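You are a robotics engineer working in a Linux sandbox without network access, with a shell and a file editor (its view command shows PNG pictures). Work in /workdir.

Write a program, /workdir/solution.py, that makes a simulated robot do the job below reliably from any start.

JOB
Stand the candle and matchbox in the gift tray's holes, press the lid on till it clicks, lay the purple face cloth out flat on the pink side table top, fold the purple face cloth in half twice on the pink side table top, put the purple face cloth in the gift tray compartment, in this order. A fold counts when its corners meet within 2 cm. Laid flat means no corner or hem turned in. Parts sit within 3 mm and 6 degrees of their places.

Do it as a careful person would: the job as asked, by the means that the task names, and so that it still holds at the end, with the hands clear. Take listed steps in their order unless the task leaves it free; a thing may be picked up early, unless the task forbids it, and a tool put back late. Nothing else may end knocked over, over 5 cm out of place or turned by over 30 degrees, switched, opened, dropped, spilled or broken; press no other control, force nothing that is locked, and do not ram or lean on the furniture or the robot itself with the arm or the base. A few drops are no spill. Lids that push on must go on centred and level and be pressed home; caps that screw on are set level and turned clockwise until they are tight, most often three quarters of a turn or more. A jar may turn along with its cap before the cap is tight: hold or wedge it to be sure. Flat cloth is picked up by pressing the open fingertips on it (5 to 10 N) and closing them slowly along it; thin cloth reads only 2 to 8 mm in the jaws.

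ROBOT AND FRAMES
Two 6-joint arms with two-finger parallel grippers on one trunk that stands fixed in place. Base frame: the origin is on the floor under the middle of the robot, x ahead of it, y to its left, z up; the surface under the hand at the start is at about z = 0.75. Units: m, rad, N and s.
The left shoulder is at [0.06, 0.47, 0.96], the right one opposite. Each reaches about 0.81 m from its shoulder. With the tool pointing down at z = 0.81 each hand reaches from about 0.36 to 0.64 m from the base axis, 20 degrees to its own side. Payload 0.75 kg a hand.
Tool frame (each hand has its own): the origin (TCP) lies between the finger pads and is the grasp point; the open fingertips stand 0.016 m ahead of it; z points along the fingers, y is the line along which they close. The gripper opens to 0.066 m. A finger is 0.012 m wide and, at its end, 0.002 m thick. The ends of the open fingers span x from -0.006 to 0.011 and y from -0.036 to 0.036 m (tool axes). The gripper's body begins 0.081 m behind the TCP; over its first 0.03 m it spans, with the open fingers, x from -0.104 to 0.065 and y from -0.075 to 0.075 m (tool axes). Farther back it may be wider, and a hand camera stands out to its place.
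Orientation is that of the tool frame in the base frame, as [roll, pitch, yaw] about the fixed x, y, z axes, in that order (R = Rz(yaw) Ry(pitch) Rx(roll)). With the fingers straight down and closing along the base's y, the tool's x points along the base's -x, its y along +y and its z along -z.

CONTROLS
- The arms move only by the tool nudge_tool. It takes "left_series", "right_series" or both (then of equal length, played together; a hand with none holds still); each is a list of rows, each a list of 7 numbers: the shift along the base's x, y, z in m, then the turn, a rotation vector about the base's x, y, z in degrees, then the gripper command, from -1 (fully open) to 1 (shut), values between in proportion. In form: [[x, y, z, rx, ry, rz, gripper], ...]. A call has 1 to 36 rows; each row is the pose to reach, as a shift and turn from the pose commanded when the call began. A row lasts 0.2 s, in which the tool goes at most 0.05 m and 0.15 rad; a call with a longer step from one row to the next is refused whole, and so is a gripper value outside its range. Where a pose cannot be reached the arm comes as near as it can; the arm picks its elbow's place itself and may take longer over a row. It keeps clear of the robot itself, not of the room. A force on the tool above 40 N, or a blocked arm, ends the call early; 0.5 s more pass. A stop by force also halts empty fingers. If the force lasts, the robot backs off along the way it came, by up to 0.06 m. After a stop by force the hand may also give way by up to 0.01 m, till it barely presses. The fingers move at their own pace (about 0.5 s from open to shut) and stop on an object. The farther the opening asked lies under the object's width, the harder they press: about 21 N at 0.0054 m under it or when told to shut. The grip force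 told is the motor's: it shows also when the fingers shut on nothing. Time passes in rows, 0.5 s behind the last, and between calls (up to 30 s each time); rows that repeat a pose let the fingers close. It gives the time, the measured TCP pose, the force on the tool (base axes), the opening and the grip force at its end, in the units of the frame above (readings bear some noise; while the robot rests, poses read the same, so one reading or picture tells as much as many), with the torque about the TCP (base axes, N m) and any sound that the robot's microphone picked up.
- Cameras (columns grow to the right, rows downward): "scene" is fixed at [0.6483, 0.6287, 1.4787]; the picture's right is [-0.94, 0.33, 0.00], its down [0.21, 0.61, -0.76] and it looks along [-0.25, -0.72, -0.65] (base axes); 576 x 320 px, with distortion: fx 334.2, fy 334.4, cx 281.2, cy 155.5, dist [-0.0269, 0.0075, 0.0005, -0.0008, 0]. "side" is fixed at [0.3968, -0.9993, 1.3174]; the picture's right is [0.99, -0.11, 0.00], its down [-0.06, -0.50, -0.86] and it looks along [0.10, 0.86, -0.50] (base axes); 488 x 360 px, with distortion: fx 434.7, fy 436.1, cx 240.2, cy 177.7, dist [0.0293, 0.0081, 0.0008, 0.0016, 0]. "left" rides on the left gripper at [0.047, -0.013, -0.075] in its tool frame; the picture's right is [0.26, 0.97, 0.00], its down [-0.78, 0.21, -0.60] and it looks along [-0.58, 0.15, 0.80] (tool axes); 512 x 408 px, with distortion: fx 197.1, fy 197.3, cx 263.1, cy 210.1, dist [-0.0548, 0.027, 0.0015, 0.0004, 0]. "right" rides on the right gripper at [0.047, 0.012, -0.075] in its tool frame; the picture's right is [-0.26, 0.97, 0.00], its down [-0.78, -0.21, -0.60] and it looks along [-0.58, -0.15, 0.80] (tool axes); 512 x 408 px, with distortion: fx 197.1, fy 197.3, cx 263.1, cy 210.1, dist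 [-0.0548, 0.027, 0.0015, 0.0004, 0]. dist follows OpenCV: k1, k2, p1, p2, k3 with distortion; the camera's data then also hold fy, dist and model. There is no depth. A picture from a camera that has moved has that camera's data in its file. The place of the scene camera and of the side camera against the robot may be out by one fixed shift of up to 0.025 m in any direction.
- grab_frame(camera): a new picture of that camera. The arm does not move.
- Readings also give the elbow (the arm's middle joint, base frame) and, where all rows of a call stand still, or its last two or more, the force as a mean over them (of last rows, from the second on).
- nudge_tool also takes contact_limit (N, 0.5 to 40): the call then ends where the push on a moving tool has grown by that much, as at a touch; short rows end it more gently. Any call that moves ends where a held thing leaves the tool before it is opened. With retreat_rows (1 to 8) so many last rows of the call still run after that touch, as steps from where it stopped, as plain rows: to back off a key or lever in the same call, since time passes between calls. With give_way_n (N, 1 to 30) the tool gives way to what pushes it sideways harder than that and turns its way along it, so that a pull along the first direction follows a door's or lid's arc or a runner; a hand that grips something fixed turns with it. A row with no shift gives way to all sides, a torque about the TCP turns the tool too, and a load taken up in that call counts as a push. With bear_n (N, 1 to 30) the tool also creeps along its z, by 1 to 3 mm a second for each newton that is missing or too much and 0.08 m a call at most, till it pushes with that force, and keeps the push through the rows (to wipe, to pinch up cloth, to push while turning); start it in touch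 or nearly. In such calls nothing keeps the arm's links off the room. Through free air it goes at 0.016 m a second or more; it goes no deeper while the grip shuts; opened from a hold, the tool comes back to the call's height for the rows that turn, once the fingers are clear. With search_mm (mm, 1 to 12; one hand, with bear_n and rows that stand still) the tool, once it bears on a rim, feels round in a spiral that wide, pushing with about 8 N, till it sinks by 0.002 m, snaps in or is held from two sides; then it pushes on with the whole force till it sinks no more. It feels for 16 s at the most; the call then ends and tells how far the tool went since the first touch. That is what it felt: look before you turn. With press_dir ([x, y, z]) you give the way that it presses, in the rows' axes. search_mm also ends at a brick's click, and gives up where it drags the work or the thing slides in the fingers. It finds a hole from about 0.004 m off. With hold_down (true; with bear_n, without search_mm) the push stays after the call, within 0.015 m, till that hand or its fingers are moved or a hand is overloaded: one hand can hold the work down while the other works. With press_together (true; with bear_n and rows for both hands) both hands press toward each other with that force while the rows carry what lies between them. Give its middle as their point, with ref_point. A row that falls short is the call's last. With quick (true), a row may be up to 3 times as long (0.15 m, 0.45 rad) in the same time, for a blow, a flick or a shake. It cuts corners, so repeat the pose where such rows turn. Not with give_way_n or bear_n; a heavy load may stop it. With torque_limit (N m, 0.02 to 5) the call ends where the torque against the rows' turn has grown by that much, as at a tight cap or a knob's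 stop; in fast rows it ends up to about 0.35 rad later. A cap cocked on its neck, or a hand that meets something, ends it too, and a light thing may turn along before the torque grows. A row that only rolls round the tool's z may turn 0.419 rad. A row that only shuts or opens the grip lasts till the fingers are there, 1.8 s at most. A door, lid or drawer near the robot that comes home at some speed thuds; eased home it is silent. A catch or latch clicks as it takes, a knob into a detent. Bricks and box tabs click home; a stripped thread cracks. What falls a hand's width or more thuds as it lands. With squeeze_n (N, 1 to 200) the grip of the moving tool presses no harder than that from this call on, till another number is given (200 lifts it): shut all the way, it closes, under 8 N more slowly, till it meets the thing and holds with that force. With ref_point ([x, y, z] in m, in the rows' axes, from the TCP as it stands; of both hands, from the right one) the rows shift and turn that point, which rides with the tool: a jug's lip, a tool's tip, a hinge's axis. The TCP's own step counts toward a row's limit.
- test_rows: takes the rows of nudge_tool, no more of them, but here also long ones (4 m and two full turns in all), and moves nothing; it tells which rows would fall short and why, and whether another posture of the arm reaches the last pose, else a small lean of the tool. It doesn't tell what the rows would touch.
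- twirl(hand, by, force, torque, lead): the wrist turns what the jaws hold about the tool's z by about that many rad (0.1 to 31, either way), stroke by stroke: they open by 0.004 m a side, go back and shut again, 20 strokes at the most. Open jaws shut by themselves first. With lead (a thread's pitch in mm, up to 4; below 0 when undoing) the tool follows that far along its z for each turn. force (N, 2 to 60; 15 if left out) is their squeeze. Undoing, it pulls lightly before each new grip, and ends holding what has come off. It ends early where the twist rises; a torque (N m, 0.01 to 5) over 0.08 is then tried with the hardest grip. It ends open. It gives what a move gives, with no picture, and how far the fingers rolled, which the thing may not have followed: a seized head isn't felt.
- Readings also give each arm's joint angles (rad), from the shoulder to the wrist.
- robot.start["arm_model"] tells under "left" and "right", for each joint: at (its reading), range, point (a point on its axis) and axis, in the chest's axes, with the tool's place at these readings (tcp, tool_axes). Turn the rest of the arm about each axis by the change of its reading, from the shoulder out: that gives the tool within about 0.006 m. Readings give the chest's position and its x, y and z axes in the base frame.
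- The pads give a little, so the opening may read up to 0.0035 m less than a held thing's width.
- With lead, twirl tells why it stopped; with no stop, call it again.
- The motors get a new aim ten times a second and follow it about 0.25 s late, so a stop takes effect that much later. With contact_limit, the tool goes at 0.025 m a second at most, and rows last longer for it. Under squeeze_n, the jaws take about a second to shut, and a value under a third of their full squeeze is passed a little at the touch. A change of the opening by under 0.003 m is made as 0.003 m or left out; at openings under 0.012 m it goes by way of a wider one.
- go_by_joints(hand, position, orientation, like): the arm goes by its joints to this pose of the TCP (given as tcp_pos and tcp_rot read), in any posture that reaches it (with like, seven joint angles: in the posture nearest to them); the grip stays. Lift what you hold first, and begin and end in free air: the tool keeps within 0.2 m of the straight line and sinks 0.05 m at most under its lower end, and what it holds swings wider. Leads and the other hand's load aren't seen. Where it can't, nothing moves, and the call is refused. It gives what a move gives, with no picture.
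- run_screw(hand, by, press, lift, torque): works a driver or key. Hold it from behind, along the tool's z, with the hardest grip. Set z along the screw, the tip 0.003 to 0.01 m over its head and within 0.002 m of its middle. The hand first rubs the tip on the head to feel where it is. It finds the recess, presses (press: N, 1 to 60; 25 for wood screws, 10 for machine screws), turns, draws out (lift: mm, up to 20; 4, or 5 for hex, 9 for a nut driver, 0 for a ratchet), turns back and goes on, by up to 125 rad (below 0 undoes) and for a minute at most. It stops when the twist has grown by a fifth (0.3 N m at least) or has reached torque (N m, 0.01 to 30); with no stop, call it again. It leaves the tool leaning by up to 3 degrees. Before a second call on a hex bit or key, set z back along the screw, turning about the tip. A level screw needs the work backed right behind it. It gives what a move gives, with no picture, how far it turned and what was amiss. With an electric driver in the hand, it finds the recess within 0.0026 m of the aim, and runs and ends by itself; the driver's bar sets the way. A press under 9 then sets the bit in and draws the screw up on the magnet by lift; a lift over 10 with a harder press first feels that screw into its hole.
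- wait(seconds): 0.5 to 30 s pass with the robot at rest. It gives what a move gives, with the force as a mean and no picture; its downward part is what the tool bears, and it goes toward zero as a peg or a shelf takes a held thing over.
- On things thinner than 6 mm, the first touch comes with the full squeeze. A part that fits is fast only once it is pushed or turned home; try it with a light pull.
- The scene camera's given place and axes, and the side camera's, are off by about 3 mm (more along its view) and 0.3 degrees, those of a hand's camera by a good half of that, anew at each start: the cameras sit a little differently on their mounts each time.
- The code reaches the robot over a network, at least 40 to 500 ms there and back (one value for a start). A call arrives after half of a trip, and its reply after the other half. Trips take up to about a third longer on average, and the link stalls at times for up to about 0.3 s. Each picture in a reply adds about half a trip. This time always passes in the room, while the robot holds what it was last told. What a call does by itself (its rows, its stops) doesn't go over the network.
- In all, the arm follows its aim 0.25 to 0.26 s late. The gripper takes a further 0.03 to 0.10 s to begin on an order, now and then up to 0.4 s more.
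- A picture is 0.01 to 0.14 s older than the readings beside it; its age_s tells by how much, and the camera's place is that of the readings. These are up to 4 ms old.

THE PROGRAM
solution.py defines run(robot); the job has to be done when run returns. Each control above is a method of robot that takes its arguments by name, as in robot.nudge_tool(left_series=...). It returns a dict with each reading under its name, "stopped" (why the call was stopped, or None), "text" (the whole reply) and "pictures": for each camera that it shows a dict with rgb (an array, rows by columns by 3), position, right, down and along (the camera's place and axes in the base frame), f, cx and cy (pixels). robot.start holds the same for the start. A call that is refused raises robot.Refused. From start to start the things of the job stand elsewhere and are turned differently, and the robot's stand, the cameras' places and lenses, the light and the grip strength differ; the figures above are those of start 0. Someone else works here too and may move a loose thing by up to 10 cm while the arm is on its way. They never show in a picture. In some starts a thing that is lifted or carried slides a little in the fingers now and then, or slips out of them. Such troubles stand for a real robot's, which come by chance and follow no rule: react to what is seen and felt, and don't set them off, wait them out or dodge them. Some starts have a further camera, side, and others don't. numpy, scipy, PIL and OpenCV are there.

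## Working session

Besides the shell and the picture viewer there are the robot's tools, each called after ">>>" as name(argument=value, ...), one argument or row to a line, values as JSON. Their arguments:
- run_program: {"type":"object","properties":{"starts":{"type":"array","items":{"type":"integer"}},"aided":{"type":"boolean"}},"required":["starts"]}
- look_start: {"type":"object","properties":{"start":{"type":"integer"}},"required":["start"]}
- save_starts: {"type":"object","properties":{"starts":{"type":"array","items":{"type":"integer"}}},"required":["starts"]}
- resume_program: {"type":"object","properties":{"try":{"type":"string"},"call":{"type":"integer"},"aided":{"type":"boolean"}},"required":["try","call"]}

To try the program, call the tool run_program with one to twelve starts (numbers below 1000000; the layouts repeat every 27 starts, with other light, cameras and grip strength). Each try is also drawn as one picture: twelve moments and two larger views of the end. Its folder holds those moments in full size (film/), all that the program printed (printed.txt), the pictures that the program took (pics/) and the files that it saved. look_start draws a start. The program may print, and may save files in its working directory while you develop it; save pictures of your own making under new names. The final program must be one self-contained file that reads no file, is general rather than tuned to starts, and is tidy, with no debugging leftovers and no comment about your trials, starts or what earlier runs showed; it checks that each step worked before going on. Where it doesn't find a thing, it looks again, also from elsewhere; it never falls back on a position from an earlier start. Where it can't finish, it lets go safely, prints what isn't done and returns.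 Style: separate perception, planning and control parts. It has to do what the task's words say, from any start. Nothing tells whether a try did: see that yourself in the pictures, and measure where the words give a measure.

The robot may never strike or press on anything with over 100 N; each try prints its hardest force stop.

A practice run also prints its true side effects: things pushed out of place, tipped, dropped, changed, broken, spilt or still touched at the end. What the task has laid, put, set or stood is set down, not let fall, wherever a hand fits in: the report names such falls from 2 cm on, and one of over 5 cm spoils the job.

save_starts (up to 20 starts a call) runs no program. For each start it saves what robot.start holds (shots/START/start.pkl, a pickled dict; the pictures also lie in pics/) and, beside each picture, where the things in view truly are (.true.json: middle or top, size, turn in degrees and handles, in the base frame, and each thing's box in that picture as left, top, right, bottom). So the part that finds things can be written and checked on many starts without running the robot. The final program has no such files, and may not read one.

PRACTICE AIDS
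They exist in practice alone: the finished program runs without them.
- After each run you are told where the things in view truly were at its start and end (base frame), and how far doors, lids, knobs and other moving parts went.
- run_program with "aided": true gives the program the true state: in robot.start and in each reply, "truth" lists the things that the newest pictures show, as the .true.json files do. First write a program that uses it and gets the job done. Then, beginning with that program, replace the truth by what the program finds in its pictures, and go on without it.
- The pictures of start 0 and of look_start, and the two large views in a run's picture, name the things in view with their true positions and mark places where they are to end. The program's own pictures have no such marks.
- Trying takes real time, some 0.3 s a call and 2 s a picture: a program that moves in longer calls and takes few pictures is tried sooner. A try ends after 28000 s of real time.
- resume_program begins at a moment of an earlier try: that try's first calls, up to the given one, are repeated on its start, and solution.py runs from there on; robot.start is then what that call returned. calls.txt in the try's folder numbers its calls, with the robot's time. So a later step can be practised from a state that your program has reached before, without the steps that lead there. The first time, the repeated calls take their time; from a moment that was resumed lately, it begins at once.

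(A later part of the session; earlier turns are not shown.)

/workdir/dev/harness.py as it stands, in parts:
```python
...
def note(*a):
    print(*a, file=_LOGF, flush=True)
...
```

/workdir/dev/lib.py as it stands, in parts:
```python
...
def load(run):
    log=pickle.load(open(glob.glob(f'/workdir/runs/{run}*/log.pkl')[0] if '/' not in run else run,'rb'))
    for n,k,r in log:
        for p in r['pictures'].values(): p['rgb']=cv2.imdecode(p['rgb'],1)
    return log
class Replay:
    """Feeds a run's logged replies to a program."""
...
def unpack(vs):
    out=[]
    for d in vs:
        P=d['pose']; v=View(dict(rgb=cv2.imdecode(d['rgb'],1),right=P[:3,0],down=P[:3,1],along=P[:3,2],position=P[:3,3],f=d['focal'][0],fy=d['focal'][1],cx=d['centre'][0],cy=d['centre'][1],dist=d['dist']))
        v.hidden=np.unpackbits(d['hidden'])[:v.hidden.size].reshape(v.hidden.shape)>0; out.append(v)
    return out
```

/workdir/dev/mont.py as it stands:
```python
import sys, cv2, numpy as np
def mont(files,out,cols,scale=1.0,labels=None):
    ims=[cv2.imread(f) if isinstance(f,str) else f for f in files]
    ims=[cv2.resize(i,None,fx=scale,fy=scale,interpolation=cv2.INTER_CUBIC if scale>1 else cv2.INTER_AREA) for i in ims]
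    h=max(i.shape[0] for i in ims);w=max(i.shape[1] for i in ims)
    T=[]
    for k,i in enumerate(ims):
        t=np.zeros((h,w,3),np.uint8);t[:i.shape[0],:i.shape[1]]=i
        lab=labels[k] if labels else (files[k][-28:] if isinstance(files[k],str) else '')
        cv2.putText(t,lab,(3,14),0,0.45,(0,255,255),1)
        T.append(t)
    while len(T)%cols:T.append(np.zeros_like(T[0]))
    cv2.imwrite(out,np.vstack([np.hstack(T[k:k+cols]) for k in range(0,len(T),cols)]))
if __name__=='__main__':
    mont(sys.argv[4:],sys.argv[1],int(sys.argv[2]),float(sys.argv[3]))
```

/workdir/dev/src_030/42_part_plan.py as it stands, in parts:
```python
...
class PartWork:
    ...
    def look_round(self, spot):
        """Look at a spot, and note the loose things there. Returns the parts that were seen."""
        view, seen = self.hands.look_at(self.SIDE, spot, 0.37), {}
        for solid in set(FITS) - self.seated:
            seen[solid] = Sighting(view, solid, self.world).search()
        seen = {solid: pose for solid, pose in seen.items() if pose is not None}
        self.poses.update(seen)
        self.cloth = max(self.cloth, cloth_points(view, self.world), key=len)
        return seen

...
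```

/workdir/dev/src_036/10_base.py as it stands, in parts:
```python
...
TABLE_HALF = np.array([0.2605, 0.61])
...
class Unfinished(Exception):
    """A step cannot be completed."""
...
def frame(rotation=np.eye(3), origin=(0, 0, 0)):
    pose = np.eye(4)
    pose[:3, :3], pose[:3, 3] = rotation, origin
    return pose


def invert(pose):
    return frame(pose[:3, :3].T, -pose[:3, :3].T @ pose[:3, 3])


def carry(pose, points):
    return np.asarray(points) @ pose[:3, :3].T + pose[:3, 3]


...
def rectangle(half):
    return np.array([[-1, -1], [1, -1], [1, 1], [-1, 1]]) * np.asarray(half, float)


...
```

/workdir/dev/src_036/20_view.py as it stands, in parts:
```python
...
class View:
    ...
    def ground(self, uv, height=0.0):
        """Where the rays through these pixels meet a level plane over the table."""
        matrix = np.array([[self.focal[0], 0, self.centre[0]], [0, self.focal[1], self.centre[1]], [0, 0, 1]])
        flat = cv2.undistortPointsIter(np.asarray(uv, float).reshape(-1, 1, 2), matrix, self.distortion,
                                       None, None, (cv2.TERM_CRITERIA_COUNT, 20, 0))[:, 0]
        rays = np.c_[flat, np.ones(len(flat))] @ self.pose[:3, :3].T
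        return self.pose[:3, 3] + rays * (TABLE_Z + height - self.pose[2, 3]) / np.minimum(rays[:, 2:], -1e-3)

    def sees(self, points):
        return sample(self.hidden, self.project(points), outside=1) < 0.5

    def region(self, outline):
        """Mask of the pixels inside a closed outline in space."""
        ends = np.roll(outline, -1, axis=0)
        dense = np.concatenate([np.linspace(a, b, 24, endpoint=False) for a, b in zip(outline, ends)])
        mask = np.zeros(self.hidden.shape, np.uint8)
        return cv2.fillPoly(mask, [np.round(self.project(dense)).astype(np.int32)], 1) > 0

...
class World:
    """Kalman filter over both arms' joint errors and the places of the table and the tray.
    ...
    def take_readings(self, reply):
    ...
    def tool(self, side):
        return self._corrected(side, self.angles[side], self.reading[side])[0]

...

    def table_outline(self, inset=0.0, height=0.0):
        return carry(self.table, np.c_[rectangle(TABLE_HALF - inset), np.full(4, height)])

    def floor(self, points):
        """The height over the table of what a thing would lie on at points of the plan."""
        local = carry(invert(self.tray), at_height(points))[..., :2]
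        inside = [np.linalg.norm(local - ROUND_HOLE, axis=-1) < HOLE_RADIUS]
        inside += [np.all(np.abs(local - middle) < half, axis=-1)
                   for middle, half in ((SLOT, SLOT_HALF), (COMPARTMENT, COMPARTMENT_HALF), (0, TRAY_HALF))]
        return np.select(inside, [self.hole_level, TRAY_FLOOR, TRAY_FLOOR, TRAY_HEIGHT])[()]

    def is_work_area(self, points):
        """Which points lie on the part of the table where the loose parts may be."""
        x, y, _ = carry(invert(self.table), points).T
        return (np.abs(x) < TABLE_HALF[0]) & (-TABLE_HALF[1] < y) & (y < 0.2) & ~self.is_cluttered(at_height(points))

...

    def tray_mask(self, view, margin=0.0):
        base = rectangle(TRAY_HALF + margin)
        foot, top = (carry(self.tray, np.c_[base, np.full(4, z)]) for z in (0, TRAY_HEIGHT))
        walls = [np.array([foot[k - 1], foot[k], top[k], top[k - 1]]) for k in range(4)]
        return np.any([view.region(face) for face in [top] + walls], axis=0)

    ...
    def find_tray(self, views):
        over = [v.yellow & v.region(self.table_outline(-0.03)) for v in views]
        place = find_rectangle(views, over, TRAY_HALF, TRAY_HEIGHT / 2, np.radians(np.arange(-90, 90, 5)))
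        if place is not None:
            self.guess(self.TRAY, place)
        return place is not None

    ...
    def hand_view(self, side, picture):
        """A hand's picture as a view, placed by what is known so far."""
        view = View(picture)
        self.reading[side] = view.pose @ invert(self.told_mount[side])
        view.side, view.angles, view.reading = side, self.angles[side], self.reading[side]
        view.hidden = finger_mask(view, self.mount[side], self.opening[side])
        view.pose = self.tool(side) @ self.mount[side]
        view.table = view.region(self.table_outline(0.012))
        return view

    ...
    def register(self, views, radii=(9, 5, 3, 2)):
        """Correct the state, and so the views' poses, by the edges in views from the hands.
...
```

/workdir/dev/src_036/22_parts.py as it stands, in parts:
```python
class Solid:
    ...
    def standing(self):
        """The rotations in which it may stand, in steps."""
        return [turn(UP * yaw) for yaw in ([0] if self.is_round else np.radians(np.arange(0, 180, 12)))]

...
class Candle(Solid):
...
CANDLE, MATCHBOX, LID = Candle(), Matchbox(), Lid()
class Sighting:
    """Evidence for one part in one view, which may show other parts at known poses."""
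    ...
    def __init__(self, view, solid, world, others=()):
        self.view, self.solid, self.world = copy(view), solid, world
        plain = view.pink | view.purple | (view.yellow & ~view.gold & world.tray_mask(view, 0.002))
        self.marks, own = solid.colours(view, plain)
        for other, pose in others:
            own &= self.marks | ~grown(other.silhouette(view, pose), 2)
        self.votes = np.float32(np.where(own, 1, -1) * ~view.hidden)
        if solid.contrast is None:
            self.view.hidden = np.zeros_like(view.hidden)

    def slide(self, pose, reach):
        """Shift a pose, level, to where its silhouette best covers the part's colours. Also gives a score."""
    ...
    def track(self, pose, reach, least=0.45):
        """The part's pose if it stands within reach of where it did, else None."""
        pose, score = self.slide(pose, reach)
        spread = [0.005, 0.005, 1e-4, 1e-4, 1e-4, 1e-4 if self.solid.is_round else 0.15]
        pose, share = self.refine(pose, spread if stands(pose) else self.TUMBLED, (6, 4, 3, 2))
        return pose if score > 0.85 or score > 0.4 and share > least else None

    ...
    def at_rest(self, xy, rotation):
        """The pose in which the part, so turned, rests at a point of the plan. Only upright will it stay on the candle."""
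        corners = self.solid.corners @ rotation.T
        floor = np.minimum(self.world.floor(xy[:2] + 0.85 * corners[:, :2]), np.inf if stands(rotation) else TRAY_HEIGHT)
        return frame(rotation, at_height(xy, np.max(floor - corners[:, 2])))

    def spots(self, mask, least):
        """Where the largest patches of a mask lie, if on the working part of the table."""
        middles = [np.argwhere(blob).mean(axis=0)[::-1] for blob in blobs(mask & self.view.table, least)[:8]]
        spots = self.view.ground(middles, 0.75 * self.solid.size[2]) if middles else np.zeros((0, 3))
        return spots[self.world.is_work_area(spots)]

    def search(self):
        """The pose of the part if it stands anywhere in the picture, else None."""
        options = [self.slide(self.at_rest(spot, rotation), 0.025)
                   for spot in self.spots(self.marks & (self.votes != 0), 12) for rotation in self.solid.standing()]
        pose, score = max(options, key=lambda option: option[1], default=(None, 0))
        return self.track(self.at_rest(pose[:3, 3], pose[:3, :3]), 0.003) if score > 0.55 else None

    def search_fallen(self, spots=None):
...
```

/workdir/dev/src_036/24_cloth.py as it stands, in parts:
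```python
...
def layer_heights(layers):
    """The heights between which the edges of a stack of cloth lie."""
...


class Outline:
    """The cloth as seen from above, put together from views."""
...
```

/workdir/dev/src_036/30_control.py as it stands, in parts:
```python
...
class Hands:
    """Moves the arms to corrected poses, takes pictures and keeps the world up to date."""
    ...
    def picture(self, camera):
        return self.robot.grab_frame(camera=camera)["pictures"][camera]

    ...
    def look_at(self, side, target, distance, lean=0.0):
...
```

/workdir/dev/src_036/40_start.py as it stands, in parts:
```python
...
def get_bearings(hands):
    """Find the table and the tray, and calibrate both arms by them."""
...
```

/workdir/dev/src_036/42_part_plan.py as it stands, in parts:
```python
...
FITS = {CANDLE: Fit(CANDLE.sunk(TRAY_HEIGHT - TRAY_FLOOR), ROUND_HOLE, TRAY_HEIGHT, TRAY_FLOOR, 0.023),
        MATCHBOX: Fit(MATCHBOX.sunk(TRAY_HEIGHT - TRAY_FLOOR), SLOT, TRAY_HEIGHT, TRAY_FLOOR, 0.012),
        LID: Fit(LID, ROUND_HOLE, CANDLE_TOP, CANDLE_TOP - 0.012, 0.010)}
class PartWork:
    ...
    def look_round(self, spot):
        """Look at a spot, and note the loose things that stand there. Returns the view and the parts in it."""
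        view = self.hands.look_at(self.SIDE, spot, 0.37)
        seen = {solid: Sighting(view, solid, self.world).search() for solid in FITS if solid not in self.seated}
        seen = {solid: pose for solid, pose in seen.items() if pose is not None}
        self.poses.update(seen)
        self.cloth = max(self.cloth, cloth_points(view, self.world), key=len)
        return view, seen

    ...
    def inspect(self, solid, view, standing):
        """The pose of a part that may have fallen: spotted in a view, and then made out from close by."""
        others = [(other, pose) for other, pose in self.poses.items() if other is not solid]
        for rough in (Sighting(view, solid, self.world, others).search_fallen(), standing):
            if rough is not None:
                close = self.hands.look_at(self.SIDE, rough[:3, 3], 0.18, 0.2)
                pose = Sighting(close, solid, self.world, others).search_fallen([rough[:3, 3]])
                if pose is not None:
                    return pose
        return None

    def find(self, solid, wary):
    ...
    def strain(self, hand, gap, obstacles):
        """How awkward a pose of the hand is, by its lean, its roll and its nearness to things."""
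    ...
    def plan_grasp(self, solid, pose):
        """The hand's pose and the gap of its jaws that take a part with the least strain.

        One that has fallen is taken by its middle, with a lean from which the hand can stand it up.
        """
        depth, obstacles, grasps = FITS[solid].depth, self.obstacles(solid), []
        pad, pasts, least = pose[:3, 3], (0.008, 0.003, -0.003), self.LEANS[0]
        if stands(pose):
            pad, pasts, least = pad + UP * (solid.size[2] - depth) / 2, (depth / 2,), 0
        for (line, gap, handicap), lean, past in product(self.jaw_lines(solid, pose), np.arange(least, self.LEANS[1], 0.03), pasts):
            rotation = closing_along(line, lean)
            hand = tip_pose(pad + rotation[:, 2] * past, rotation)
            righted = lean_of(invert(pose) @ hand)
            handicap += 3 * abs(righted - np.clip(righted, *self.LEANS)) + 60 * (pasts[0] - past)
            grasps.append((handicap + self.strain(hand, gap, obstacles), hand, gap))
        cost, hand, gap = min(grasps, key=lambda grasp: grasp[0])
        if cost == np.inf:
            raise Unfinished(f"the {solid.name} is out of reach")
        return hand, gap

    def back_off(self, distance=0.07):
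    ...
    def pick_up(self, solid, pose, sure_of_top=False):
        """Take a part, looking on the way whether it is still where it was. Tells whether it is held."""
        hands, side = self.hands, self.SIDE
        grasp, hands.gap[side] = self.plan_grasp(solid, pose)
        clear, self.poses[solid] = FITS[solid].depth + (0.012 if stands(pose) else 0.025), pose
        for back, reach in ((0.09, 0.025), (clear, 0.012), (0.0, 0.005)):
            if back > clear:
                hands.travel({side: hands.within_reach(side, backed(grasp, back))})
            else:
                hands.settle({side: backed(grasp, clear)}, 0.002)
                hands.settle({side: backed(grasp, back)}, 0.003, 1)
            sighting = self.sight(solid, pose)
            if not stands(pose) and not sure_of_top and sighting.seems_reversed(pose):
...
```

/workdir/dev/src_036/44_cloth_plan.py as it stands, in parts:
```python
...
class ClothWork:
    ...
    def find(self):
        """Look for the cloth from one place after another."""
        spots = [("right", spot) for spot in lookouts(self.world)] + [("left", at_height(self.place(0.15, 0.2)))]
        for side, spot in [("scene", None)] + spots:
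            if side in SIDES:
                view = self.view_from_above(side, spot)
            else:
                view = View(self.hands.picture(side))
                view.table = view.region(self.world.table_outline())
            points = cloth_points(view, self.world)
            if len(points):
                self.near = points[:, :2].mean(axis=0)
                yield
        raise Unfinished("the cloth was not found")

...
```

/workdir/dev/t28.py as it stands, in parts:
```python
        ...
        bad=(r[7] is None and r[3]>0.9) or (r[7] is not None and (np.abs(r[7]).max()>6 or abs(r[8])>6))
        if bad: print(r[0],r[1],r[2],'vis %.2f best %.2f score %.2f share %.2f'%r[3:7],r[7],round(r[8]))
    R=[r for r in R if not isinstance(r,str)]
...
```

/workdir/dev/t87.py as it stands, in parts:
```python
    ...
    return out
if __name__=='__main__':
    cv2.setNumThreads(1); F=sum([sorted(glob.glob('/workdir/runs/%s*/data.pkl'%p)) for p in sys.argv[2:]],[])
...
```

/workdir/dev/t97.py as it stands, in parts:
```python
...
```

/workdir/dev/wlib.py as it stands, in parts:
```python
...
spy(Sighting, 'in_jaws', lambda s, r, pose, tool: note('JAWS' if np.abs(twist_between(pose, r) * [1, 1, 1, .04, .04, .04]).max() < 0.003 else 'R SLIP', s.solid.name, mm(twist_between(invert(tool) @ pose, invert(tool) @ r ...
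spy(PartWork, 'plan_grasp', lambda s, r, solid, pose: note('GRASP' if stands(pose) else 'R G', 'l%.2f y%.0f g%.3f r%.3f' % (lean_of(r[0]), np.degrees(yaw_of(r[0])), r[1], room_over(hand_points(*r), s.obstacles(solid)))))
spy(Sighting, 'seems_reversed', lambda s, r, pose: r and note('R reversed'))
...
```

View /tmp/m.png

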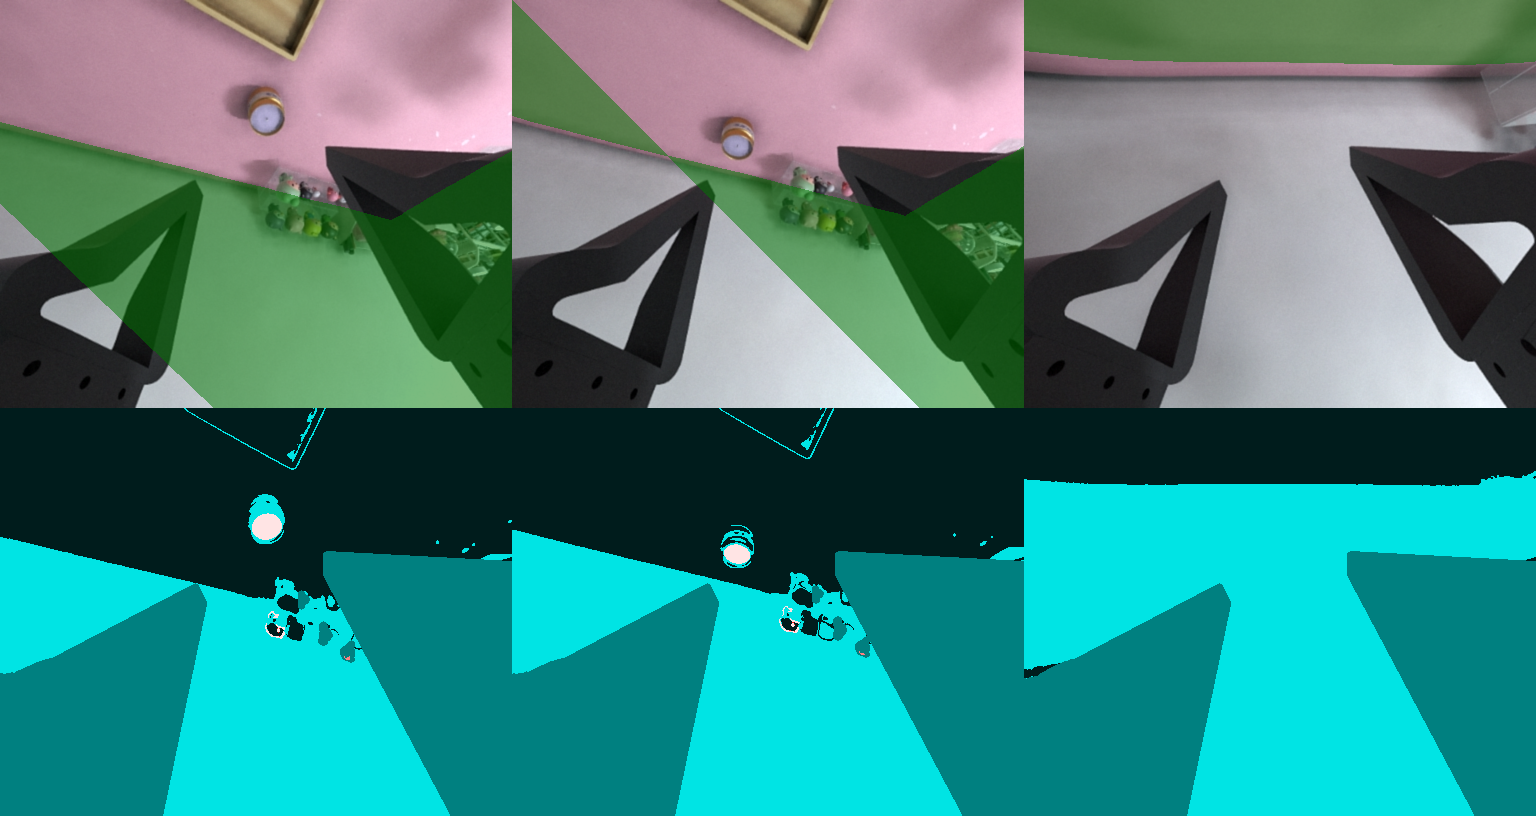

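```bash
cd /workdir; python3 - <<'E'
import re
def sub(f,a,b):
    s=open(f).read(); assert s.count(a)==1,(f,a,s.count(a)); open(f,'w').write(s.replace(a,b))
v='dev/src/20_view.py'
sub(v,'''    def table_outline(self, inset=0.0, height=0.0):
        return carry(self.table, np.c_[rectangle(TABLE_HALF - inset), np.full(4, height)])

''','')
sub(v,'''    def tray_mask(self, view, margin=0.0):''','''    def table_mask(self, view, margin=0.0):
        rows, columns = view.hidden.shape
        uv = np.stack(np.meshgrid(np.arange(1.5, columns, 4), np.arange(1.5, rows, 4)), axis=-1)
        beyond = np.max(np.abs(carry(invert(self.table), view.ground(uv))[:, :2]) - TABLE_HALF, axis=1)
        return cv2.resize(beyond.reshape(uv.shape[:2]), (columns, rows)) < margin

    def tray_mask(self, view, margin=0.0):''')
sub(v,"v.yellow & v.region(self.table_outline(-0.03))","v.yellow & self.table_mask(v, 0.03)")
sub(v,"view.region(self.table_outline(0.012))","self.table_mask(view, -0.012)")
sub('dev/src/44_cloth_plan.py',"view.region(self.world.table_outline())","self.world.table_mask(view)")
sub('dev/src/22_parts.py','''        self.votes = np.float32(np.where(own, 1, -1) * ~view.hidden)
''','''        self.votes = np.float32(np.where(own, view.table | view.gold | self.marks, -1) * ~view.hidden)
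''')
E
python3 dev/t97.py; grep -l "search_fallen\|\.search()" dev/*.py; grep -n table_outline dev/*.py | cut -c1-80; sed -n '/^def unpack/,$p' dev/lib.py; cat dev/slib.py
```

```text
END 14 nudge_tool
10 [[ 0.59 -0.05  0.79]] [np.float32(0.86)] True
  fallen (array([ 0.59, -0.05,  0.78]), np.float64(0.0))
dev/sol_033.py
dev/t29.py
dev/t31.py
dev/t75.py
dev/t76.py
dev/t77.py
dev/t82.py
dev/t83.py
dev/t97.py
dev/dlib.py:15:    for v in V: v.table=v.region(w.table_outline(0.012))
dev/sol_033.py:539:    def table_outline(self, inset=0.0, height=0.0):
dev/sol_033.py:589:        over = [v.yellow & v.region(self.table_outline(-0.03)
dev/sol_033.py:637:        view.table = view.region(self.table_outline(0.012))
dev/sol_033.py:1712:                view.table = view.region(self.world.table_ou
def unpack(vs):
    out=[]
    for d in vs:
        P=d['pose']; v=View(dict(rgb=cv2.imdecode(d['rgb'],1),right=P[:3,0],down=P[:3,1],along=P[:3,2],position=P[:3,3],f=d['focal'][0],fy=d['focal'][1],cx=d['centre'][0],cy=d['centre'][1],dist=d['dist']))
        v.hidden=np.unpackbits(d['hidden'])[:v.hidden.size].reshape(v.hidden.shape)>0; out.append(v)
    return out
exec(open('/workdir/dev/lib.py').read())
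import os
def side_data(pat):
    out=[]
    for tag,vs,near,c in load_data(pat):
        if tag.endswith('side') and 'box' in c and np.shape(c['box'])==(4,2):
            out.append((tag.split()[0][4:]+'.'+tag.split()[2],unpack(vs),c['box'][2],np.array(c['own_corners'])[c['idx']],c))
    return out
def plane(v,point,cell=0.0005):
    out=left_of(point-v.pose[:2,3]); u=np.arange(0.03,-0.045,-cell); z=np.arange(0.052,-0.012,-cell)
    G=at_height(point+u[None,:,None]*out)+z[:,None,None]*UP
    return v.project(G).astype(np.float32),u,z,out
def onplane(v,point,P):
    e=v.pose[:3,3]; f=unit(point-e[:2]); t=((point-e[:2])@f)/((P[:,:2]-e[:2])@f); Q=e+(P-e)*t[:,None]
    return np.c_[(Q[:,:2]-point)@left_of(f),Q[:,2]-0.75]
def sp(T): return np.linalg.norm(T[:,None,:2]-T[:,:2],axis=2).max()*1e3
def profile(view,point,thr=0.16):
    uv,u,z,out=plane(view,point); red,blue=(sample(view.colour[k],uv) for k in (0,1))
    m=blobs(grown(shrunk((blue>thr)&(blue>red-0.04),1),1),100)[0]
    return np.where(m.any(1),u[m.argmax(1)],-0.06)[::-1],z[::-1],out,m
def tips(V,point,lam=1.0,win=9,thr=0.16,sm=1.0,look=4):
    P=[profile(v,point,thr) for v in V]; U=np.array([p[0] for p in P]); z=P[0][1]; N=np.array([p[2] for p in P])
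    S=gaussian_filter1d(U.mean(0),sm); rows=[]
    for sign in (1,-1):
        f=S+sign*lam*z; rows+=[r-sign*3 for r in np.flatnonzero((f==maximum_filter1d(f,win))&(S>S.max()-0.032)) if 3<r<len(z)-4]
    rows=np.array(sorted(rows)); W=maximum_filter1d(U,look+1,axis=1)[:,rows]
    X=np.linalg.lstsq(N,W,rcond=None)[0].T
    return np.c_[X,z[rows]],P
```

```bash
cd /workdir; cat > dev/t98.py <<'E'
exec(open('/workdir/dev/lib.py').read()); import multiprocessing as mp
def job(f):
    log=load(f); rb=Replay(log); w=World(rb.start); hands=Hands(rb,w); out=[]
    try: get_bearings(hands)
    except Exception as e: return []
    for k in range(rb.n+1,min(len(log),70)):
        name,kw,r=log[k]
        if name!='grab_frame': w.take_readings(r); continue
        if 'right' not in r['pictures']: continue
        v=w.hand_view('right',r['pictures']['right']); w.register([v])
        if w.tool('right')[2,3]<0.99: continue
        for so in FITS:
            t=[t for t in r.get('truth',[]) if so.name in t['name'] and (so is LID or 'lid' not in t['name'])]
            t=t[0] if t else None; c=np.array(t['centre']) if t else np.zeros(3)
            if t and w.floor(c)>0: continue
            vis=0 if not t else (v.sees(carry(frame(np.eye(3),c),so.corners))).mean()
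            s=Sighting(v,so,w); p=s.search(); sp=s.spots(s.marks&(s.votes!=0),12)
            sc=max([s.slide(s.at_rest(q,R),0.025)[1] for q in sp for R in so.standing()],default=0)
            out.append((f.split('/')[-2].replace('_start','s'),k,so.name,vis,None if p is None else np.linalg.norm(p[:3,3]-c)*1e3,sc,t and t['tilt'],c[:2]))
    return out
if __name__=='__main__':
    cv2.setNumThreads(1); F=sum([sorted(glob.glob('/workdir/runs/%s*/log.pkl'%p)) for p in sys.argv[1:]],[])
    R=sum(mp.Pool(2).map(job,F),[])
    for so in FITS:
        Q=[r for r in R if r[2]==so.name]; G=[r for r in Q if r[3]>0.99 and r[6]<3]
        print(so.name,len(Q),'visible',len(G),'found',sum(r[4] is not None for r in G),'score pct',np.percentile([r[5] for r in G],[0,5,25,50]),'err',np.percentile([r[4] for r in G if r[4] is not None],[50,95,100]))
        for r in Q:
            if (r[3]>0.99 and r[6]<3 and r[4] is None) or (r[4] or 0)>6: print('   ',r[0],r[1],'vis %.2f'%r[3],r[4] and round(r[4]),'sc %.2f'%r[5],r[6],r[7])
E
time python3 dev/t98.py 036 033 2>&1 | tail -50
```

```text
    033s96 10 vis 1.00 12 sc 0.81 0 [ 0.66 -0.15]
    033s96 14 vis 1.00 13 sc 0.80 0 [ 0.66 -0.15]
matchbox 115 visible 49 found 49 score pct [0.59 0.65 0.69 0.73] err [ 4.12  9.52 13.76]
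    036s109 6 vis 1.00 7 sc 0.80 0 [ 0.45 -0.41]
    036s110 6 vis 1.00 12 sc 0.65 0 [ 0.42 -0.41]
    036s111 6 vis 1.00 8 sc 0.78 0 [ 0.45 -0.4 ]
    036s111 12 vis 1.00 7 sc 0.78 0 [ 0.45 -0.4 ]
    036s111 41 vis 1.00 8 sc 0.76 0 [ 0.45 -0.4 ]
    036s114 6 vis 1.00 7 sc 0.86 0 [ 0.39 -0.53]
    036s114 12 vis 1.00 7 sc 0.87 0 [ 0.39 -0.53]
    036s118 6 vis 1.00 8 sc 0.72 0 [ 0.33 -0.41]
    036s118 12 vis 1.00 7 sc 0.72 0 [ 0.33 -0.41]
    036s118 18 vis 0.00 413 sc 0.61 0 [ 0.33 -0.41]
    036s118 51 vis 1.00 7 sc 0.69 0 [ 0.33 -0.41]
    036s84 6 vis 1.00 8 sc 0.79 0 [ 0.45 -0.4 ]
    036s84 12 vis 1.00 8 sc 0.81 0 [ 0.45 -0.4 ]
    036s84 42 vis 1.00 7 sc 0.73 0 [ 0.45 -0.4 ]
    033s100 6 vis 1.00 7 sc 0.73 0 [ 0.34 -0.37]
    033s100 12 vis 0.75 8 sc 0.72 0 [ 0.34 -0.37]
    033s100 24 vis 0.88 8 sc 0.71 0 [ 0.34 -0.37]
    033s96 6 vis 1.00 6 sc 0.69 0 [ 0.37 -0.4 ]
    033s96 12 vis 1.00 10 sc 0.70 0 [ 0.37 -0.4 ]
    033s96 55 vis 0.50 13 sc 0.67 0 [ 0.37 -0.4 ]
    033s96 57 vis 1.00 14 sc 0.70 0 [ 0.37 -0.4 ]
lid 121 visible 61 found 61 score pct [0.69 0.85 0.9  0.91] err [ 5.15  9.97 13.21]
    036s109 6 vis 1.00 7 sc 0.95 0 [ 0.37 -0.4 ]
    036s111 8 vis 1.00 9 sc 0.89 0 [ 0.62 -0.29]
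    036s111 10 vis 1.00 8 sc 0.89 0 [ 0.62 -0.29]
    036s111 14 vis 1.00 8 sc 0.89 0 [ 0.62 -0.29]
    036s111 41 vis 0.63 8 sc 0.70 0 [ 0.62 -0.29]
    036s111 66 vis 1.00 9 sc 0.93 0 [ 0.62 -0.29]
    036s118 8 vis 1.00 8 sc 0.91 0 [ 0.54 -0.3 ]
    036s118 14 vis 1.00 8 sc 0.92 0 [ 0.54 -0.3 ]
    036s118 16 vis 1.00 7 sc 0.85 0 [ 0.54 -0.3 ]
    036s118 18 vis 1.00 7 sc 0.89 0 [ 0.54 -0.3 ]
    036s84 8 vis 1.00 8 sc 0.91 0 [ 0.62 -0.29]
    036s84 10 vis 1.00 8 sc 0.88 0 [ 0.62 -0.29]
    036s84 14 vis 1.00 8 sc 0.91 0 [ 0.62 -0.29]
    036s84 42 vis 0.58 6 sc 0.63 0 [ 0.62 -0.29]
    036s84 68 vis 1.00 8 sc 0.91 0 [ 0.62 -0.29]
    033s100 6 vis 1.00 10 sc 0.95 0 [ 0.43 -0.41]
    033s100 12 vis 1.00 10 sc 0.95 0 [ 0.43 -0.41]
    033s100 24 vis 1.00 10 sc 0.94 0 [ 0.43 -0.41]
    033s100 49 vis 1.00 10 sc 0.90 0 [ 0.43 -0.41]
    033s92 34 vis 1.00 6 sc 0.89 0 [ 0.6  -0.25]
    033s96 8 vis 1.00 11 sc 0.90 0 [ 0.6  -0.28]
    033s96 10 vis 0.83 12 sc 0.70 0 [ 0.6  -0.28]
    033s96 14 vis 1.00 12 sc 0.91 0 [ 0.6  -0.28]
    033s96 33 vis 1.00 13 sc 0.90 0 [ 0.61 -0.29]
    033s96 55 vis 0.71 17 sc 0.67 0 [ 0.61 -0.29]
real	0m33.801s
user	1m2.414s
sys	0m1.049s
```

```bash
cd /workdir; sed -i 's/(r\[4\] or 0)>6/(r[4] or 0)>22/' dev/t98.py; time python3 dev/t98.py 036 033 034 032 031 030 029 2>&1 | tail -50
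```

```text
candle 294 visible 137 found 133 score pct [0.51 0.76 0.8  0.83] err [ 4.85 11.24 12.57]
    036s109 22 vis 1.00 None sc 0.52 0 [ 0.68 -0.09]
    036s119 10 vis 1.00 None sc 0.53 0 [ 0.62 -0.12]
    033s92 10 vis 1.00 None sc 0.52 0 [ 0.62 -0.12]
    032s92 10 vis 1.00 None sc 0.51 0 [ 0.62 -0.12]
matchbox 353 visible 131 found 130 score pct [0.58 0.64 0.69 0.74] err [ 4.23 10.24 13.76]
    036s118 18 vis 0.00 413 sc 0.61 0 [ 0.33 -0.41]
    032s93 60 vis 0.00 258 sc 0.59 90 [ 0.37 -0.36]
    030s83 6 vis 1.00 None sc 0.66 0 [ 0.42 -0.41]
lid 369 visible 204 found 204 score pct [0.62 0.84 0.89 0.9 ] err [ 5.   10.64 13.66]
real	1m37.198s
user	3m7.294s
sys	0m1.349s
```

```bash
cd /workdir; python3 - <<'E'
s=open('dev/t98.py').read()
s=s.replace("def job(f):","""import os
if os.environ.get('V')=='a': Candle.colours=lambda s,view,plain:(view.wax,~plain)
if os.environ.get('V')=='b': Candle.colours=lambda s,view,plain:(view.wax,~plain&~(view.card&(view.colour[0]<0.38)))
def job(f):""").replace("for so in FITS:","for so in ([CANDLE] if os.environ.get('V') else FITS):")
open('dev/t98.py','w').write(s)
E
V=a python3 dev/t98.py 036 033 032 2>&1 | tail; V=b python3 dev/t98.py 036 033 032 2>&1 | tail; V=c python3 dev/t98.py 036 033 032 2>&1 | tail; grep -n "card" dev/src_033/22_parts.py | head; ls dev/*.pkl
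```

```text
candle 184 visible 82 found 81 score pct [0.53 0.72 0.88 0.9 ] err [ 5.32 11.25 12.56]
    036s109 22 vis 1.00 None sc 0.53 0 [ 0.68 -0.09]
candle 184 visible 82 found 79 score pct [0.52 0.7  0.82 0.83] err [ 5.32 11.28 12.57]
    036s109 22 vis 1.00 None sc 0.52 0 [ 0.68 -0.09]
    033s92 10 vis 1.00 None sc 0.54 0 [ 0.62 -0.12]
    032s92 10 vis 1.00 None sc 0.53 0 [ 0.62 -0.12]
candle 184 visible 82 found 78 score pct [0.51 0.68 0.79 0.83] err [ 5.3  11.32 12.57]
    036s109 22 vis 1.00 None sc 0.52 0 [ 0.68 -0.09]
    036s119 10 vis 1.00 None sc 0.53 0 [ 0.62 -0.12]
    033s92 10 vis 1.00 None sc 0.52 0 [ 0.62 -0.12]
    032s92 10 vis 1.00 None sc 0.51 0 [ 0.62 -0.12]
73:        return view.wax, ~plain & ~view.card
111:        return view.card, ~plain & ~view.gold & ~view.wax
120:        """It has to show some card, and its pale lettering lies in the upper half of a face."""
121:        card, eye = view.card[self.silhouette(view, pose)], carry(invert(pose), view.pose[:3, 3])
124:        return 0.5 * (card.sum() < 0.08 * len(card)) + 0.1 * (lower > upper + 0.05)
dev/ba.pkl
dev/cal.pkl
dev/folds.pkl
dev/folds2.pkl
dev/insp033.pkl
dev/parts.pkl
```

```bash
cd /workdir; cat > dev/t99.py <<'E'
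import pickle,glob,numpy as np
seen={}; N=set()
for f in sorted(glob.glob('/workdir/runs/0[0-3]*/log.pkl')):
    st=int(f.split('start')[-1].split('/')[0].split('_')[0]) if 'start' in f else -1
    try: log=pickle.load(open(f,'rb'))
    except Exception: continue
    if not log[0][2].get('truth'): continue
    N.add(st); last={}; touched=set()
    for k,(n,kw,r) in enumerate(log[:160]):
        for t in r.get('truth') or []:
            nm=t['name']; c=np.array(t.get('centre') or [0,0,0])
            if not any(w in nm for w in ('candle','matchbox','lid','cloth','gift tray')): continue
            if nm in last and nm not in touched and np.linalg.norm(c[:2]-last[nm][:2])>0.02 and abs(c[2]-last[nm][2])<0.004:
                seen.setdefault((st,nm),(f.split('/')[-2],k,last[nm][:2],c[:2]))
            last[nm]=c
        for nm,c in last.items():
            for s in ('left','right'):
                if r[s+'_width']<0.06 and np.linalg.norm(np.array(r[s+'_tcp_pos'])-c)<(0.16 if 'cloth' in nm else 0.05): touched.add(nm)
print(len(N))
for (st,nm),(f,k,a,b) in sorted(seen.items()): print(f,k,nm[-12:],a.round(3),b.round(3),'d %.3f r %.3f->%.3f  base %.3f'%(np.linalg.norm(b-a),np.linalg.norm(a-[0.06,-0.47]),np.linalg.norm(b-[0.06,-0.47]),np.linalg.norm(b)))
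E
time python3 dev/t99.py
```

```text
Traceback (most recent call last):
  File "/workdir/dev/t99.py", line 7, in <module>
    if not log[0][2].get('truth'): continue
           ~~~~~~^^^
KeyError: 2

real	0m0.114s
user	0m0.142s
sys	0m0.034s
```

```bash
cd /workdir; sed -i "s/    if not log\[0\]\[2\].get('truth'): continue/    if not isinstance(log,list) or not isinstance(log[0],tuple) or not log[0][2].get('truth'): continue/" dev/t99.py; time python3 dev/t99.py
```

```text
Traceback (most recent call last):
  File "/workdir/dev/t99.py", line 7, in <module>
    if not isinstance(log,list) or not isinstance(log[0],tuple) or not log[0][2].get('truth'): continue
                                                                       ^^^^^^^^^^^^^
AttributeError: 'NoneType' object has no attribute 'get'

real	0m0.168s
user	0m0.180s
sys	0m0.040s
```

```bash
cd /workdir; sed -i "s/or not log\[0\]\[2\].get('truth')/or not (log[0][2] or {}).get('truth')/; s/runs\/0\[0-3\]\*/runs\/0[1-3]*/" dev/t99.py; time python3 dev/t99.py
```

```text
Traceback (most recent call last):
  File "/workdir/dev/t99.py", line 18, in <module>
    if r[s+'_width']<0.06 and np.linalg.norm(np.array(r[s+'_tcp_pos'])-c)<(0.16 if 'cloth' in nm else 0.05): touched.add(nm)
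       ~^^^^^^^^^^^^
KeyError: 'left_width'

real	0m0.112s
user	0m0.168s
sys	0m0.015s
```

```bash
cd /workdir; sed -i "s/if r\[s+'_width'\]<0.06/if r.get(s+'_width',1)<0.06/" dev/t99.py; time python3 dev/t99.py
```

```text
89
017_start0 49 candle tin [0.337 0.639] [0.259 0.638] d 0.078 r 1.143->1.126  base 0.689
020_start0 7 e face cloth [0.501 0.078] [0.417 0.079] d 0.084 r 0.703->0.655  base 0.424
010_start2 22 candle tin [0.337 0.639] [0.259 0.638] d 0.078 r 1.143->1.126  base 0.689
015_start3 6 candle tin [0.337 0.639] [0.259 0.638] d 0.078 r 1.143->1.126  base 0.689
016_start4 8 candle tin [0.259 0.638] [0.337 0.639] d 0.078 r 1.126->1.143  base 0.722
017_start5 50 candle tin [0.259 0.638] [0.337 0.639] d 0.078 r 1.126->1.143  base 0.722
017_start6 94 candle tin [0.337 0.639] [0.259 0.638] d 0.078 r 1.143->1.126  base 0.689
017_start8 50 candle tin [0.287 0.639] [0.209 0.638] d 0.078 r 1.132->1.118  base 0.671
010_start9 22 candle tin [0.337 0.639] [0.259 0.638] d 0.078 r 1.143->1.126  base 0.689
011_start12 22 candle tin [0.337 0.639] [0.259 0.638] d 0.078 r 1.143->1.126  base 0.689
017_start13 6 candle tin [0.337 0.639] [0.259 0.638] d 0.078 r 1.143->1.126  base 0.689
017_start15 6 candle tin [0.337 0.639] [0.259 0.638] d 0.078 r 1.143->1.126  base 0.689
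017_start17 6 candle tin [0.287 0.639] [0.209 0.638] d 0.078 r 1.132->1.118  base 0.671
017_start21 15 candle tin [0.337 0.639] [0.259 0.638] d 0.078 r 1.143->1.126  base 0.689
017_start22 15 candle tin [0.337 0.639] [0.259 0.638] d 0.078 r 1.143->1.126  base 0.689
025_start22 13 r tin candle [ 0.574 -0.143] [ 0.561 -0.204] d 0.062 r 0.609->0.567  base 0.597
017_start24 6 candle tin [0.337 0.639] [0.259 0.638] d 0.078 r 1.143->1.126  base 0.689
017_start25 6 candle tin [0.337 0.639] [0.259 0.638] d 0.078 r 1.143->1.126  base 0.689
021_start27 8 candle tin [0.337 0.639] [0.259 0.638] d 0.078 r 1.143->1.126  base 0.689
021_start35 15 candle tin [0.287 0.639] [0.209 0.638] d 0.078 r 1.132->1.118  base 0.671
021_start40 48 candle tin [0.259 0.638] [0.337 0.639] d 0.078 r 1.126->1.143  base 0.722
021_start44 6 candle tin [0.287 0.639] [0.209 0.638] d 0.078 r 1.132->1.118  base 0.671
021_start48 6 candle tin [0.337 0.639] [0.259 0.638] d 0.078 r 1.143->1.126  base 0.689
021_start48 138 gold tin lid [ 0.59  -0.273] [ 0.647 -0.238] d 0.067 r 0.565->0.631  base 0.689
021_start51 6 candle tin [0.337 0.639] [0.259 0.638] d 0.078 r 1.143->1.126  base 0.689
026_start54 51 candle tin [0.259 0.638] [0.337 0.639] d 0.078 r 1.126->1.143  base 0.722
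026_start55 50 candle tin [0.259 0.638] [0.337 0.639] d 0.078 r 1.126->1.143  base 0.722
026_start56 51 candle tin [0.337 0.639] [0.259 0.638] d 0.078 r 1.143->1.126  base 0.689
027_start57 47 candle tin [0.337 0.639] [0.259 0.638] d 0.078 r 1.143->1.126  base 0.689
027_start58 74 candle tin [0.337 0.639] [0.259 0.638] d 0.078 r 1.143->1.126  base 0.689
026_start59 50 candle tin [0.337 0.639] [0.259 0.638] d 0.078 r 1.143->1.126  base 0.689
026_start60 46 candle tin [0.337 0.639] [0.259 0.638] d 0.078 r 1.143->1.126  base 0.689
026_start62 73 candle tin [0.287 0.639] [0.209 0.638] d 0.078 r 1.132->1.118  base 0.671
026_start65 51 candle tin [0.287 0.639] [0.289 0.7  ] d 0.061 r 1.132->1.192  base 0.757
026_start66 92 candle tin [0.337 0.639] [0.259 0.638] d 0.078 r 1.143->1.126  base 0.689
029_start67 49 candle tin [0.337 0.639] [0.259 0.638] d 0.078 r 1.143->1.126  base 0.689
029_start70 48 candle tin [0.337 0.639] [0.259 0.638] d 0.078 r 1.143->1.126  base 0.689
029_start71 122 candle tin [0.287 0.639] [0.209 0.638] d 0.078 r 1.132->1.118  base 0.671
029_start72 48 candle tin [0.337 0.639] [0.259 0.638] d 0.078 r 1.143->1.126  base 0.689
029_start73 48 candle tin [0.259 0.638] [0.337 0.639] d 0.078 r 1.126->1.143  base 0.722
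029_start75 8 candle tin [0.259 0.638] [0.272 0.7  ] d 0.063 r 1.126->1.189  base 0.751
029_start76 77 candle tin [0.337 0.639] [0.259 0.638] d 0.078 r 1.143->1.126  base 0.689
029_start77 47 candle tin [0.337 0.639] [0.259 0.638] d 0.078 r 1.143->1.126  base 0.689
029_start78 7 candle tin [0.337 0.639] [0.259 0.638] d 0.078 r 1.143->1.126  base 0.689
030_start80 81 gold tin lid [ 0.587 -0.227] [ 0.624 -0.261] d 0.050 r 0.580->0.601  base 0.676
030_start81 105 candle tin [0.337 0.639] [0.259 0.638] d 0.078 r 1.143->1.126  base 0.689
030_start82 4 candle tin [0.337 0.639] [0.259 0.638] d 0.078 r 1.143->1.126  base 0.689
030_start83 22 candle tin [0.337 0.639] [0.259 0.638] d 0.078 r 1.143->1.126  base 0.689
030_start83 68 gold tin lid [ 0.588 -0.258] [ 0.667 -0.238] d 0.081 r 0.569->0.650  base 0.708
030_start84 15 r tin candle [ 0.609 -0.122] [ 0.606 -0.142] d 0.020 r 0.650->0.637  base 0.622
030_start85 55 candle tin [0.259 0.638] [0.337 0.639] d 0.078 r 1.126->1.143  base 0.722
030_start85 76 gold tin lid [ 0.599 -0.24 ] [ 0.552 -0.217] d 0.052 r 0.586->0.553  base 0.593
030_start86 155 candle tin [0.337 0.639] [0.259 0.638] d 0.078 r 1.143->1.126  base 0.689
030_start87 17 r tin candle [ 0.633 -0.135] [ 0.647 -0.083] d 0.054 r 0.664->0.703  base 0.652
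030_start89 62 candle tin [0.287 0.639] [0.209 0.638] d 0.078 r 1.132->1.118  base 0.671
030_start89 13 r tin candle [ 0.396 -0.38 ] [ 0.365 -0.431] d 0.060 r 0.348->0.307  base 0.565
030_start90 55 candle tin [0.259 0.638] [0.337 0.639] d 0.078 r 1.126->1.143  base 0.722
032_start92 64 gold tin lid [ 0.604 -0.251] [ 0.676 -0.231] d 0.075 r 0.586->0.661  base 0.714
033_start93 17 r tin candle [ 0.624 -0.077] [ 0.589 -0.06 ] d 0.039 r 0.687->0.669  base 0.592
032_start95 11 candle tin [0.337 0.639] [0.259 0.638] d 0.078 r 1.143->1.126  base 0.689
032_start96 4 candle tin [0.337 0.639] [0.259 0.638] d 0.078 r 1.143->1.126  base 0.689
032_start96 41 gold tin lid [ 0.603 -0.279] [ 0.62  -0.299] d 0.026 r 0.576->0.586  base 0.688
032_start99 17 r tin candle [ 0.615 -0.088] [ 0.653 -0.142] d 0.066 r 0.674->0.678  base 0.668
033_start100 17 r tin candle [ 0.594 -0.069] [ 0.557 -0.13 ] d 0.071 r 0.668->0.602  base 0.572
032_start102 35 candle tin [0.337 0.639] [0.259 0.638] d 0.078 r 1.143->1.126  base 0.689
032_start102 24 gold tin lid [ 0.574 -0.276] [ 0.605 -0.297] d 0.037 r 0.549->0.572  base 0.674
035_start103 154 candle tin [0.337 0.639] [0.259 0.638] d 0.078 r 1.143->1.126  base 0.689
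035_start104 49 candle tin [0.337 0.639] [0.259 0.638] d 0.078 r 1.143->1.126  base 0.689
035_start106 75 candle tin [0.337 0.639] [0.259 0.638] d 0.078 r 1.143->1.126  base 0.689
035_start107 70 candle tin [0.337 0.639] [0.259 0.638] d 0.078 r 1.143->1.126  base 0.689
035_start108 100 candle tin [0.337 0.639] [0.259 0.638] d 0.078 r 1.143->1.126  base 0.689
036_start109 17 r tin candle [ 0.589 -0.046] [ 0.652 -0.077] d 0.070 r 0.678->0.711  base 0.657
036_start110 4 candle tin [0.337 0.639] [0.259 0.638] d 0.078 r 1.143->1.126  base 0.689
036_start112 149 candle tin [0.337 0.639] [0.259 0.638] d 0.078 r 1.143->1.126  base 0.689
036_start114 42 candle tin [0.337 0.639] [0.259 0.638] d 0.078 r 1.143->1.126  base 0.689
036_start117 53 candle tin [0.259 0.638] [0.337 0.639] d 0.078 r 1.126->1.143  base 0.722
036_start119 53 candle tin [0.209 0.638] [0.287 0.639] d 0.078 r 1.118->1.132  base 0.700
real	0m11.368s
user	0m6.003s
sys	0m1.667s
```

```bash
cd /workdir; cat > dev/ed.py <<'E'
def sub(f,a,b):
    f='/workdir/dev/'+f; s=open(f).read(); assert s.count(a)==1,(f,a,s.count(a)); open(f,'w').write(s.replace(a,b))
E
python3 - <<'E'
exec(open('/workdir/dev/ed.py').read())
sub('src/22_parts.py','''        return self.track(self.at_rest(pose[:3, 3], pose[:3, :3]), 0.003) if score > 0.55 else None
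''','''        if score < min(0.55, self.solid.least_score):
            return None
        return self.track(self.at_rest(pose[:3, 3], pose[:3, :3]), 0.003)
''')
p='src/42_part_plan.py'
sub(p,'''        view = self.hands.look_at(self.SIDE, spot, 0.37)
        seen = {solid: Sighting(view, solid, self.world).search() for solid in FITS if solid not in self.seated}
        seen = {solid: pose for solid, pose in seen.items() if pose is not None}
''','''        view, seen = self.hands.look_at(self.SIDE, spot, 0.37), {}
        for solid in FITS:
            pose = None if solid in self.seated else Sighting(view, solid, self.world).search()
            if pose is not None and all(np.linalg.norm((pose - other)[:2, 3]) > 0.03 for other in seen.values()):
                seen[solid] = pose
''')
sub(p,'''                if pose is not None:
                    return pose
        return None
''','''                if pose is not None and self.world.is_work_area(pose[None, :3, 3]).all():
                    return pose
        return None
''')
sub(p,'''        """The hand's pose and the gap of its jaws that take a part with the least strain.
''','''        """The hand's pose and the gap of its jaws that take a part with the least strain, or None.
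''')
sub(p,'''        if cost == np.inf:
            raise Unfinished(f"the {solid.name} is out of reach")
        return hand, gap
''','''        return (hand, gap) if cost < np.inf else None
''')
sub(p,'''        hands, side = self.hands, self.SIDE
        grasp, hands.gap[side] = self.plan_grasp(solid, pose)
''','''        hands, side, plan = self.hands, self.SIDE, self.plan_grasp(solid, pose)
        if plan is None:
            return False
        grasp, hands.gap[side] = plan
''')
sub('wlib.py',"lambda s, r, solid, pose: note('GRASP' if","lambda s, r, solid, pose: note('R noreach') if r is None else note('GRASP' if")
E
V=c python3 dev/t98.py 036 033 032 2>&1 | tail -4; cat dev/t83.py | head -30
```

```text
candle 184 visible 82 found 82 score pct [0.51 0.68 0.79 0.83] err [ 5.32 11.28 12.57]
exec(open('/workdir/dev/dlib.py').read()); import multiprocessing as mp
D=pickle.load(open('/workdir/dev/insp033.pkl','rb'))
for d in D: d['solid']=SOL[d['name']]
def setup(d):
    w,V=views_of(d); w.hole_level=d['hole']; return Sighting(V[0],d['solid'],w,[(SOL[n],p) for n,p in d['others']])
def one(d):
    s=setup(d); s.solid=copy(s.solid); s.solid.least_score=0; p=s.search_fallen(d['spots']); c=np.array(d['t']['centre']); v=s.view
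    if p is None: return d['id']+' None',None
    sc=s.slide(p,0)[1]; sh=s.refine(p,[1e-5]*6,(2,))[1]
    im=bgr(v,2); draw(im,v.project(d['solid'].edges(v,p)[0]),(0,255,0),2,dots=True); im=crop(im,2*v.project(c),100); cv2.putText(im,d['id'],(2,12),0,0.45,(255,255,255),1)
    m=cv2.resize(np.uint8(np.dstack([s.marks*255,(s.votes>0)*160,(s.votes>0)*160])),None,fx=2,fy=2,interpolation=cv2.INTER_NEAREST)
    return '%s %s true %d est %d %s slide %.2f share %.2f'%(d['id'],'close' if d['spots'] is not None else 'far',d['t']['tilt'],np.degrees(tilt_of(p)),np.round((p[:3,3]-c)*1e3),sc,sh),np.vstack([im,crop(m,2*v.project(c),100)])
if __name__=='__main__':
    cv2.setNumThreads(1); sel=[]
    for st in ('102','93','96'): sel+=[d for d in D if d['id'].startswith(st+'.') and d['name']=='lid'][:3]
    R=mp.Pool(2).map(one,sel); print('\n'.join(r[0] for r in R)); cv2.imwrite('/workdir/dev/m.png',np.hstack([r[1] for r in R if r[1] is not None]))
```

```bash
cd /workdir; cat > dev/t100.py <<'E'
exec(open('/workdir/dev/slib.py').read()); import multiprocessing as mp
class W: table_mask=World.table_mask
def job(f):
    out=[]
    for i,(tag,vs,near,c) in enumerate(pickle.load(open(f,'rb'))):
        if 'survey' not in tag: continue
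        w=W(); w.table=c['table']; V=unpack(vs); l=int(tag[-1]); o=Outline(V,near,layer_heights(l)); bad=0
        for v in V:
            v.table=w.table_mask(v,-0.012); old=v.region(carry(w.table,np.c_[rectangle(TABLE_HALF-0.012),np.zeros(4)])); bad=max(bad,(old!=v.table).mean())
        n=Outline(V,near,layer_heights(l))
        out.append((f.split('/')[-2],i,tag,len(V),bad,o.whole,n.whole,o.area,n.area,o.cut.mean() if o.area else -1,n.cut.mean() if n.area else -1))
    return out
if __name__=='__main__':
    cv2.setNumThreads(1); R=sum(mp.Pool(2).map(job,sorted(glob.glob('/workdir/runs/036_*/data.pkl'))),[])
    print(len(R),'mask was wrong',sum(r[4]>0.05 for r in R),'whole',sum(r[5] for r in R),sum(r[6] for r in R),'views',np.bincount([r[3] for r in R]))
    for r in R:
        if r[5]!=r[6] or abs(r[7]-r[8])>2e-4: print(r[:4],np.round(r[4:],3))
E
time python3 dev/t100.py
```

```text
327 mask was wrong 20 whole 324 323 views [  0 195 122  10]
('036_start111', 9, 'survey1', 3) [0.   1.   0.   0.02 0.02 0.   0.03]
real	0m50.474s
user	1m17.063s
sys	0m5.981s
```

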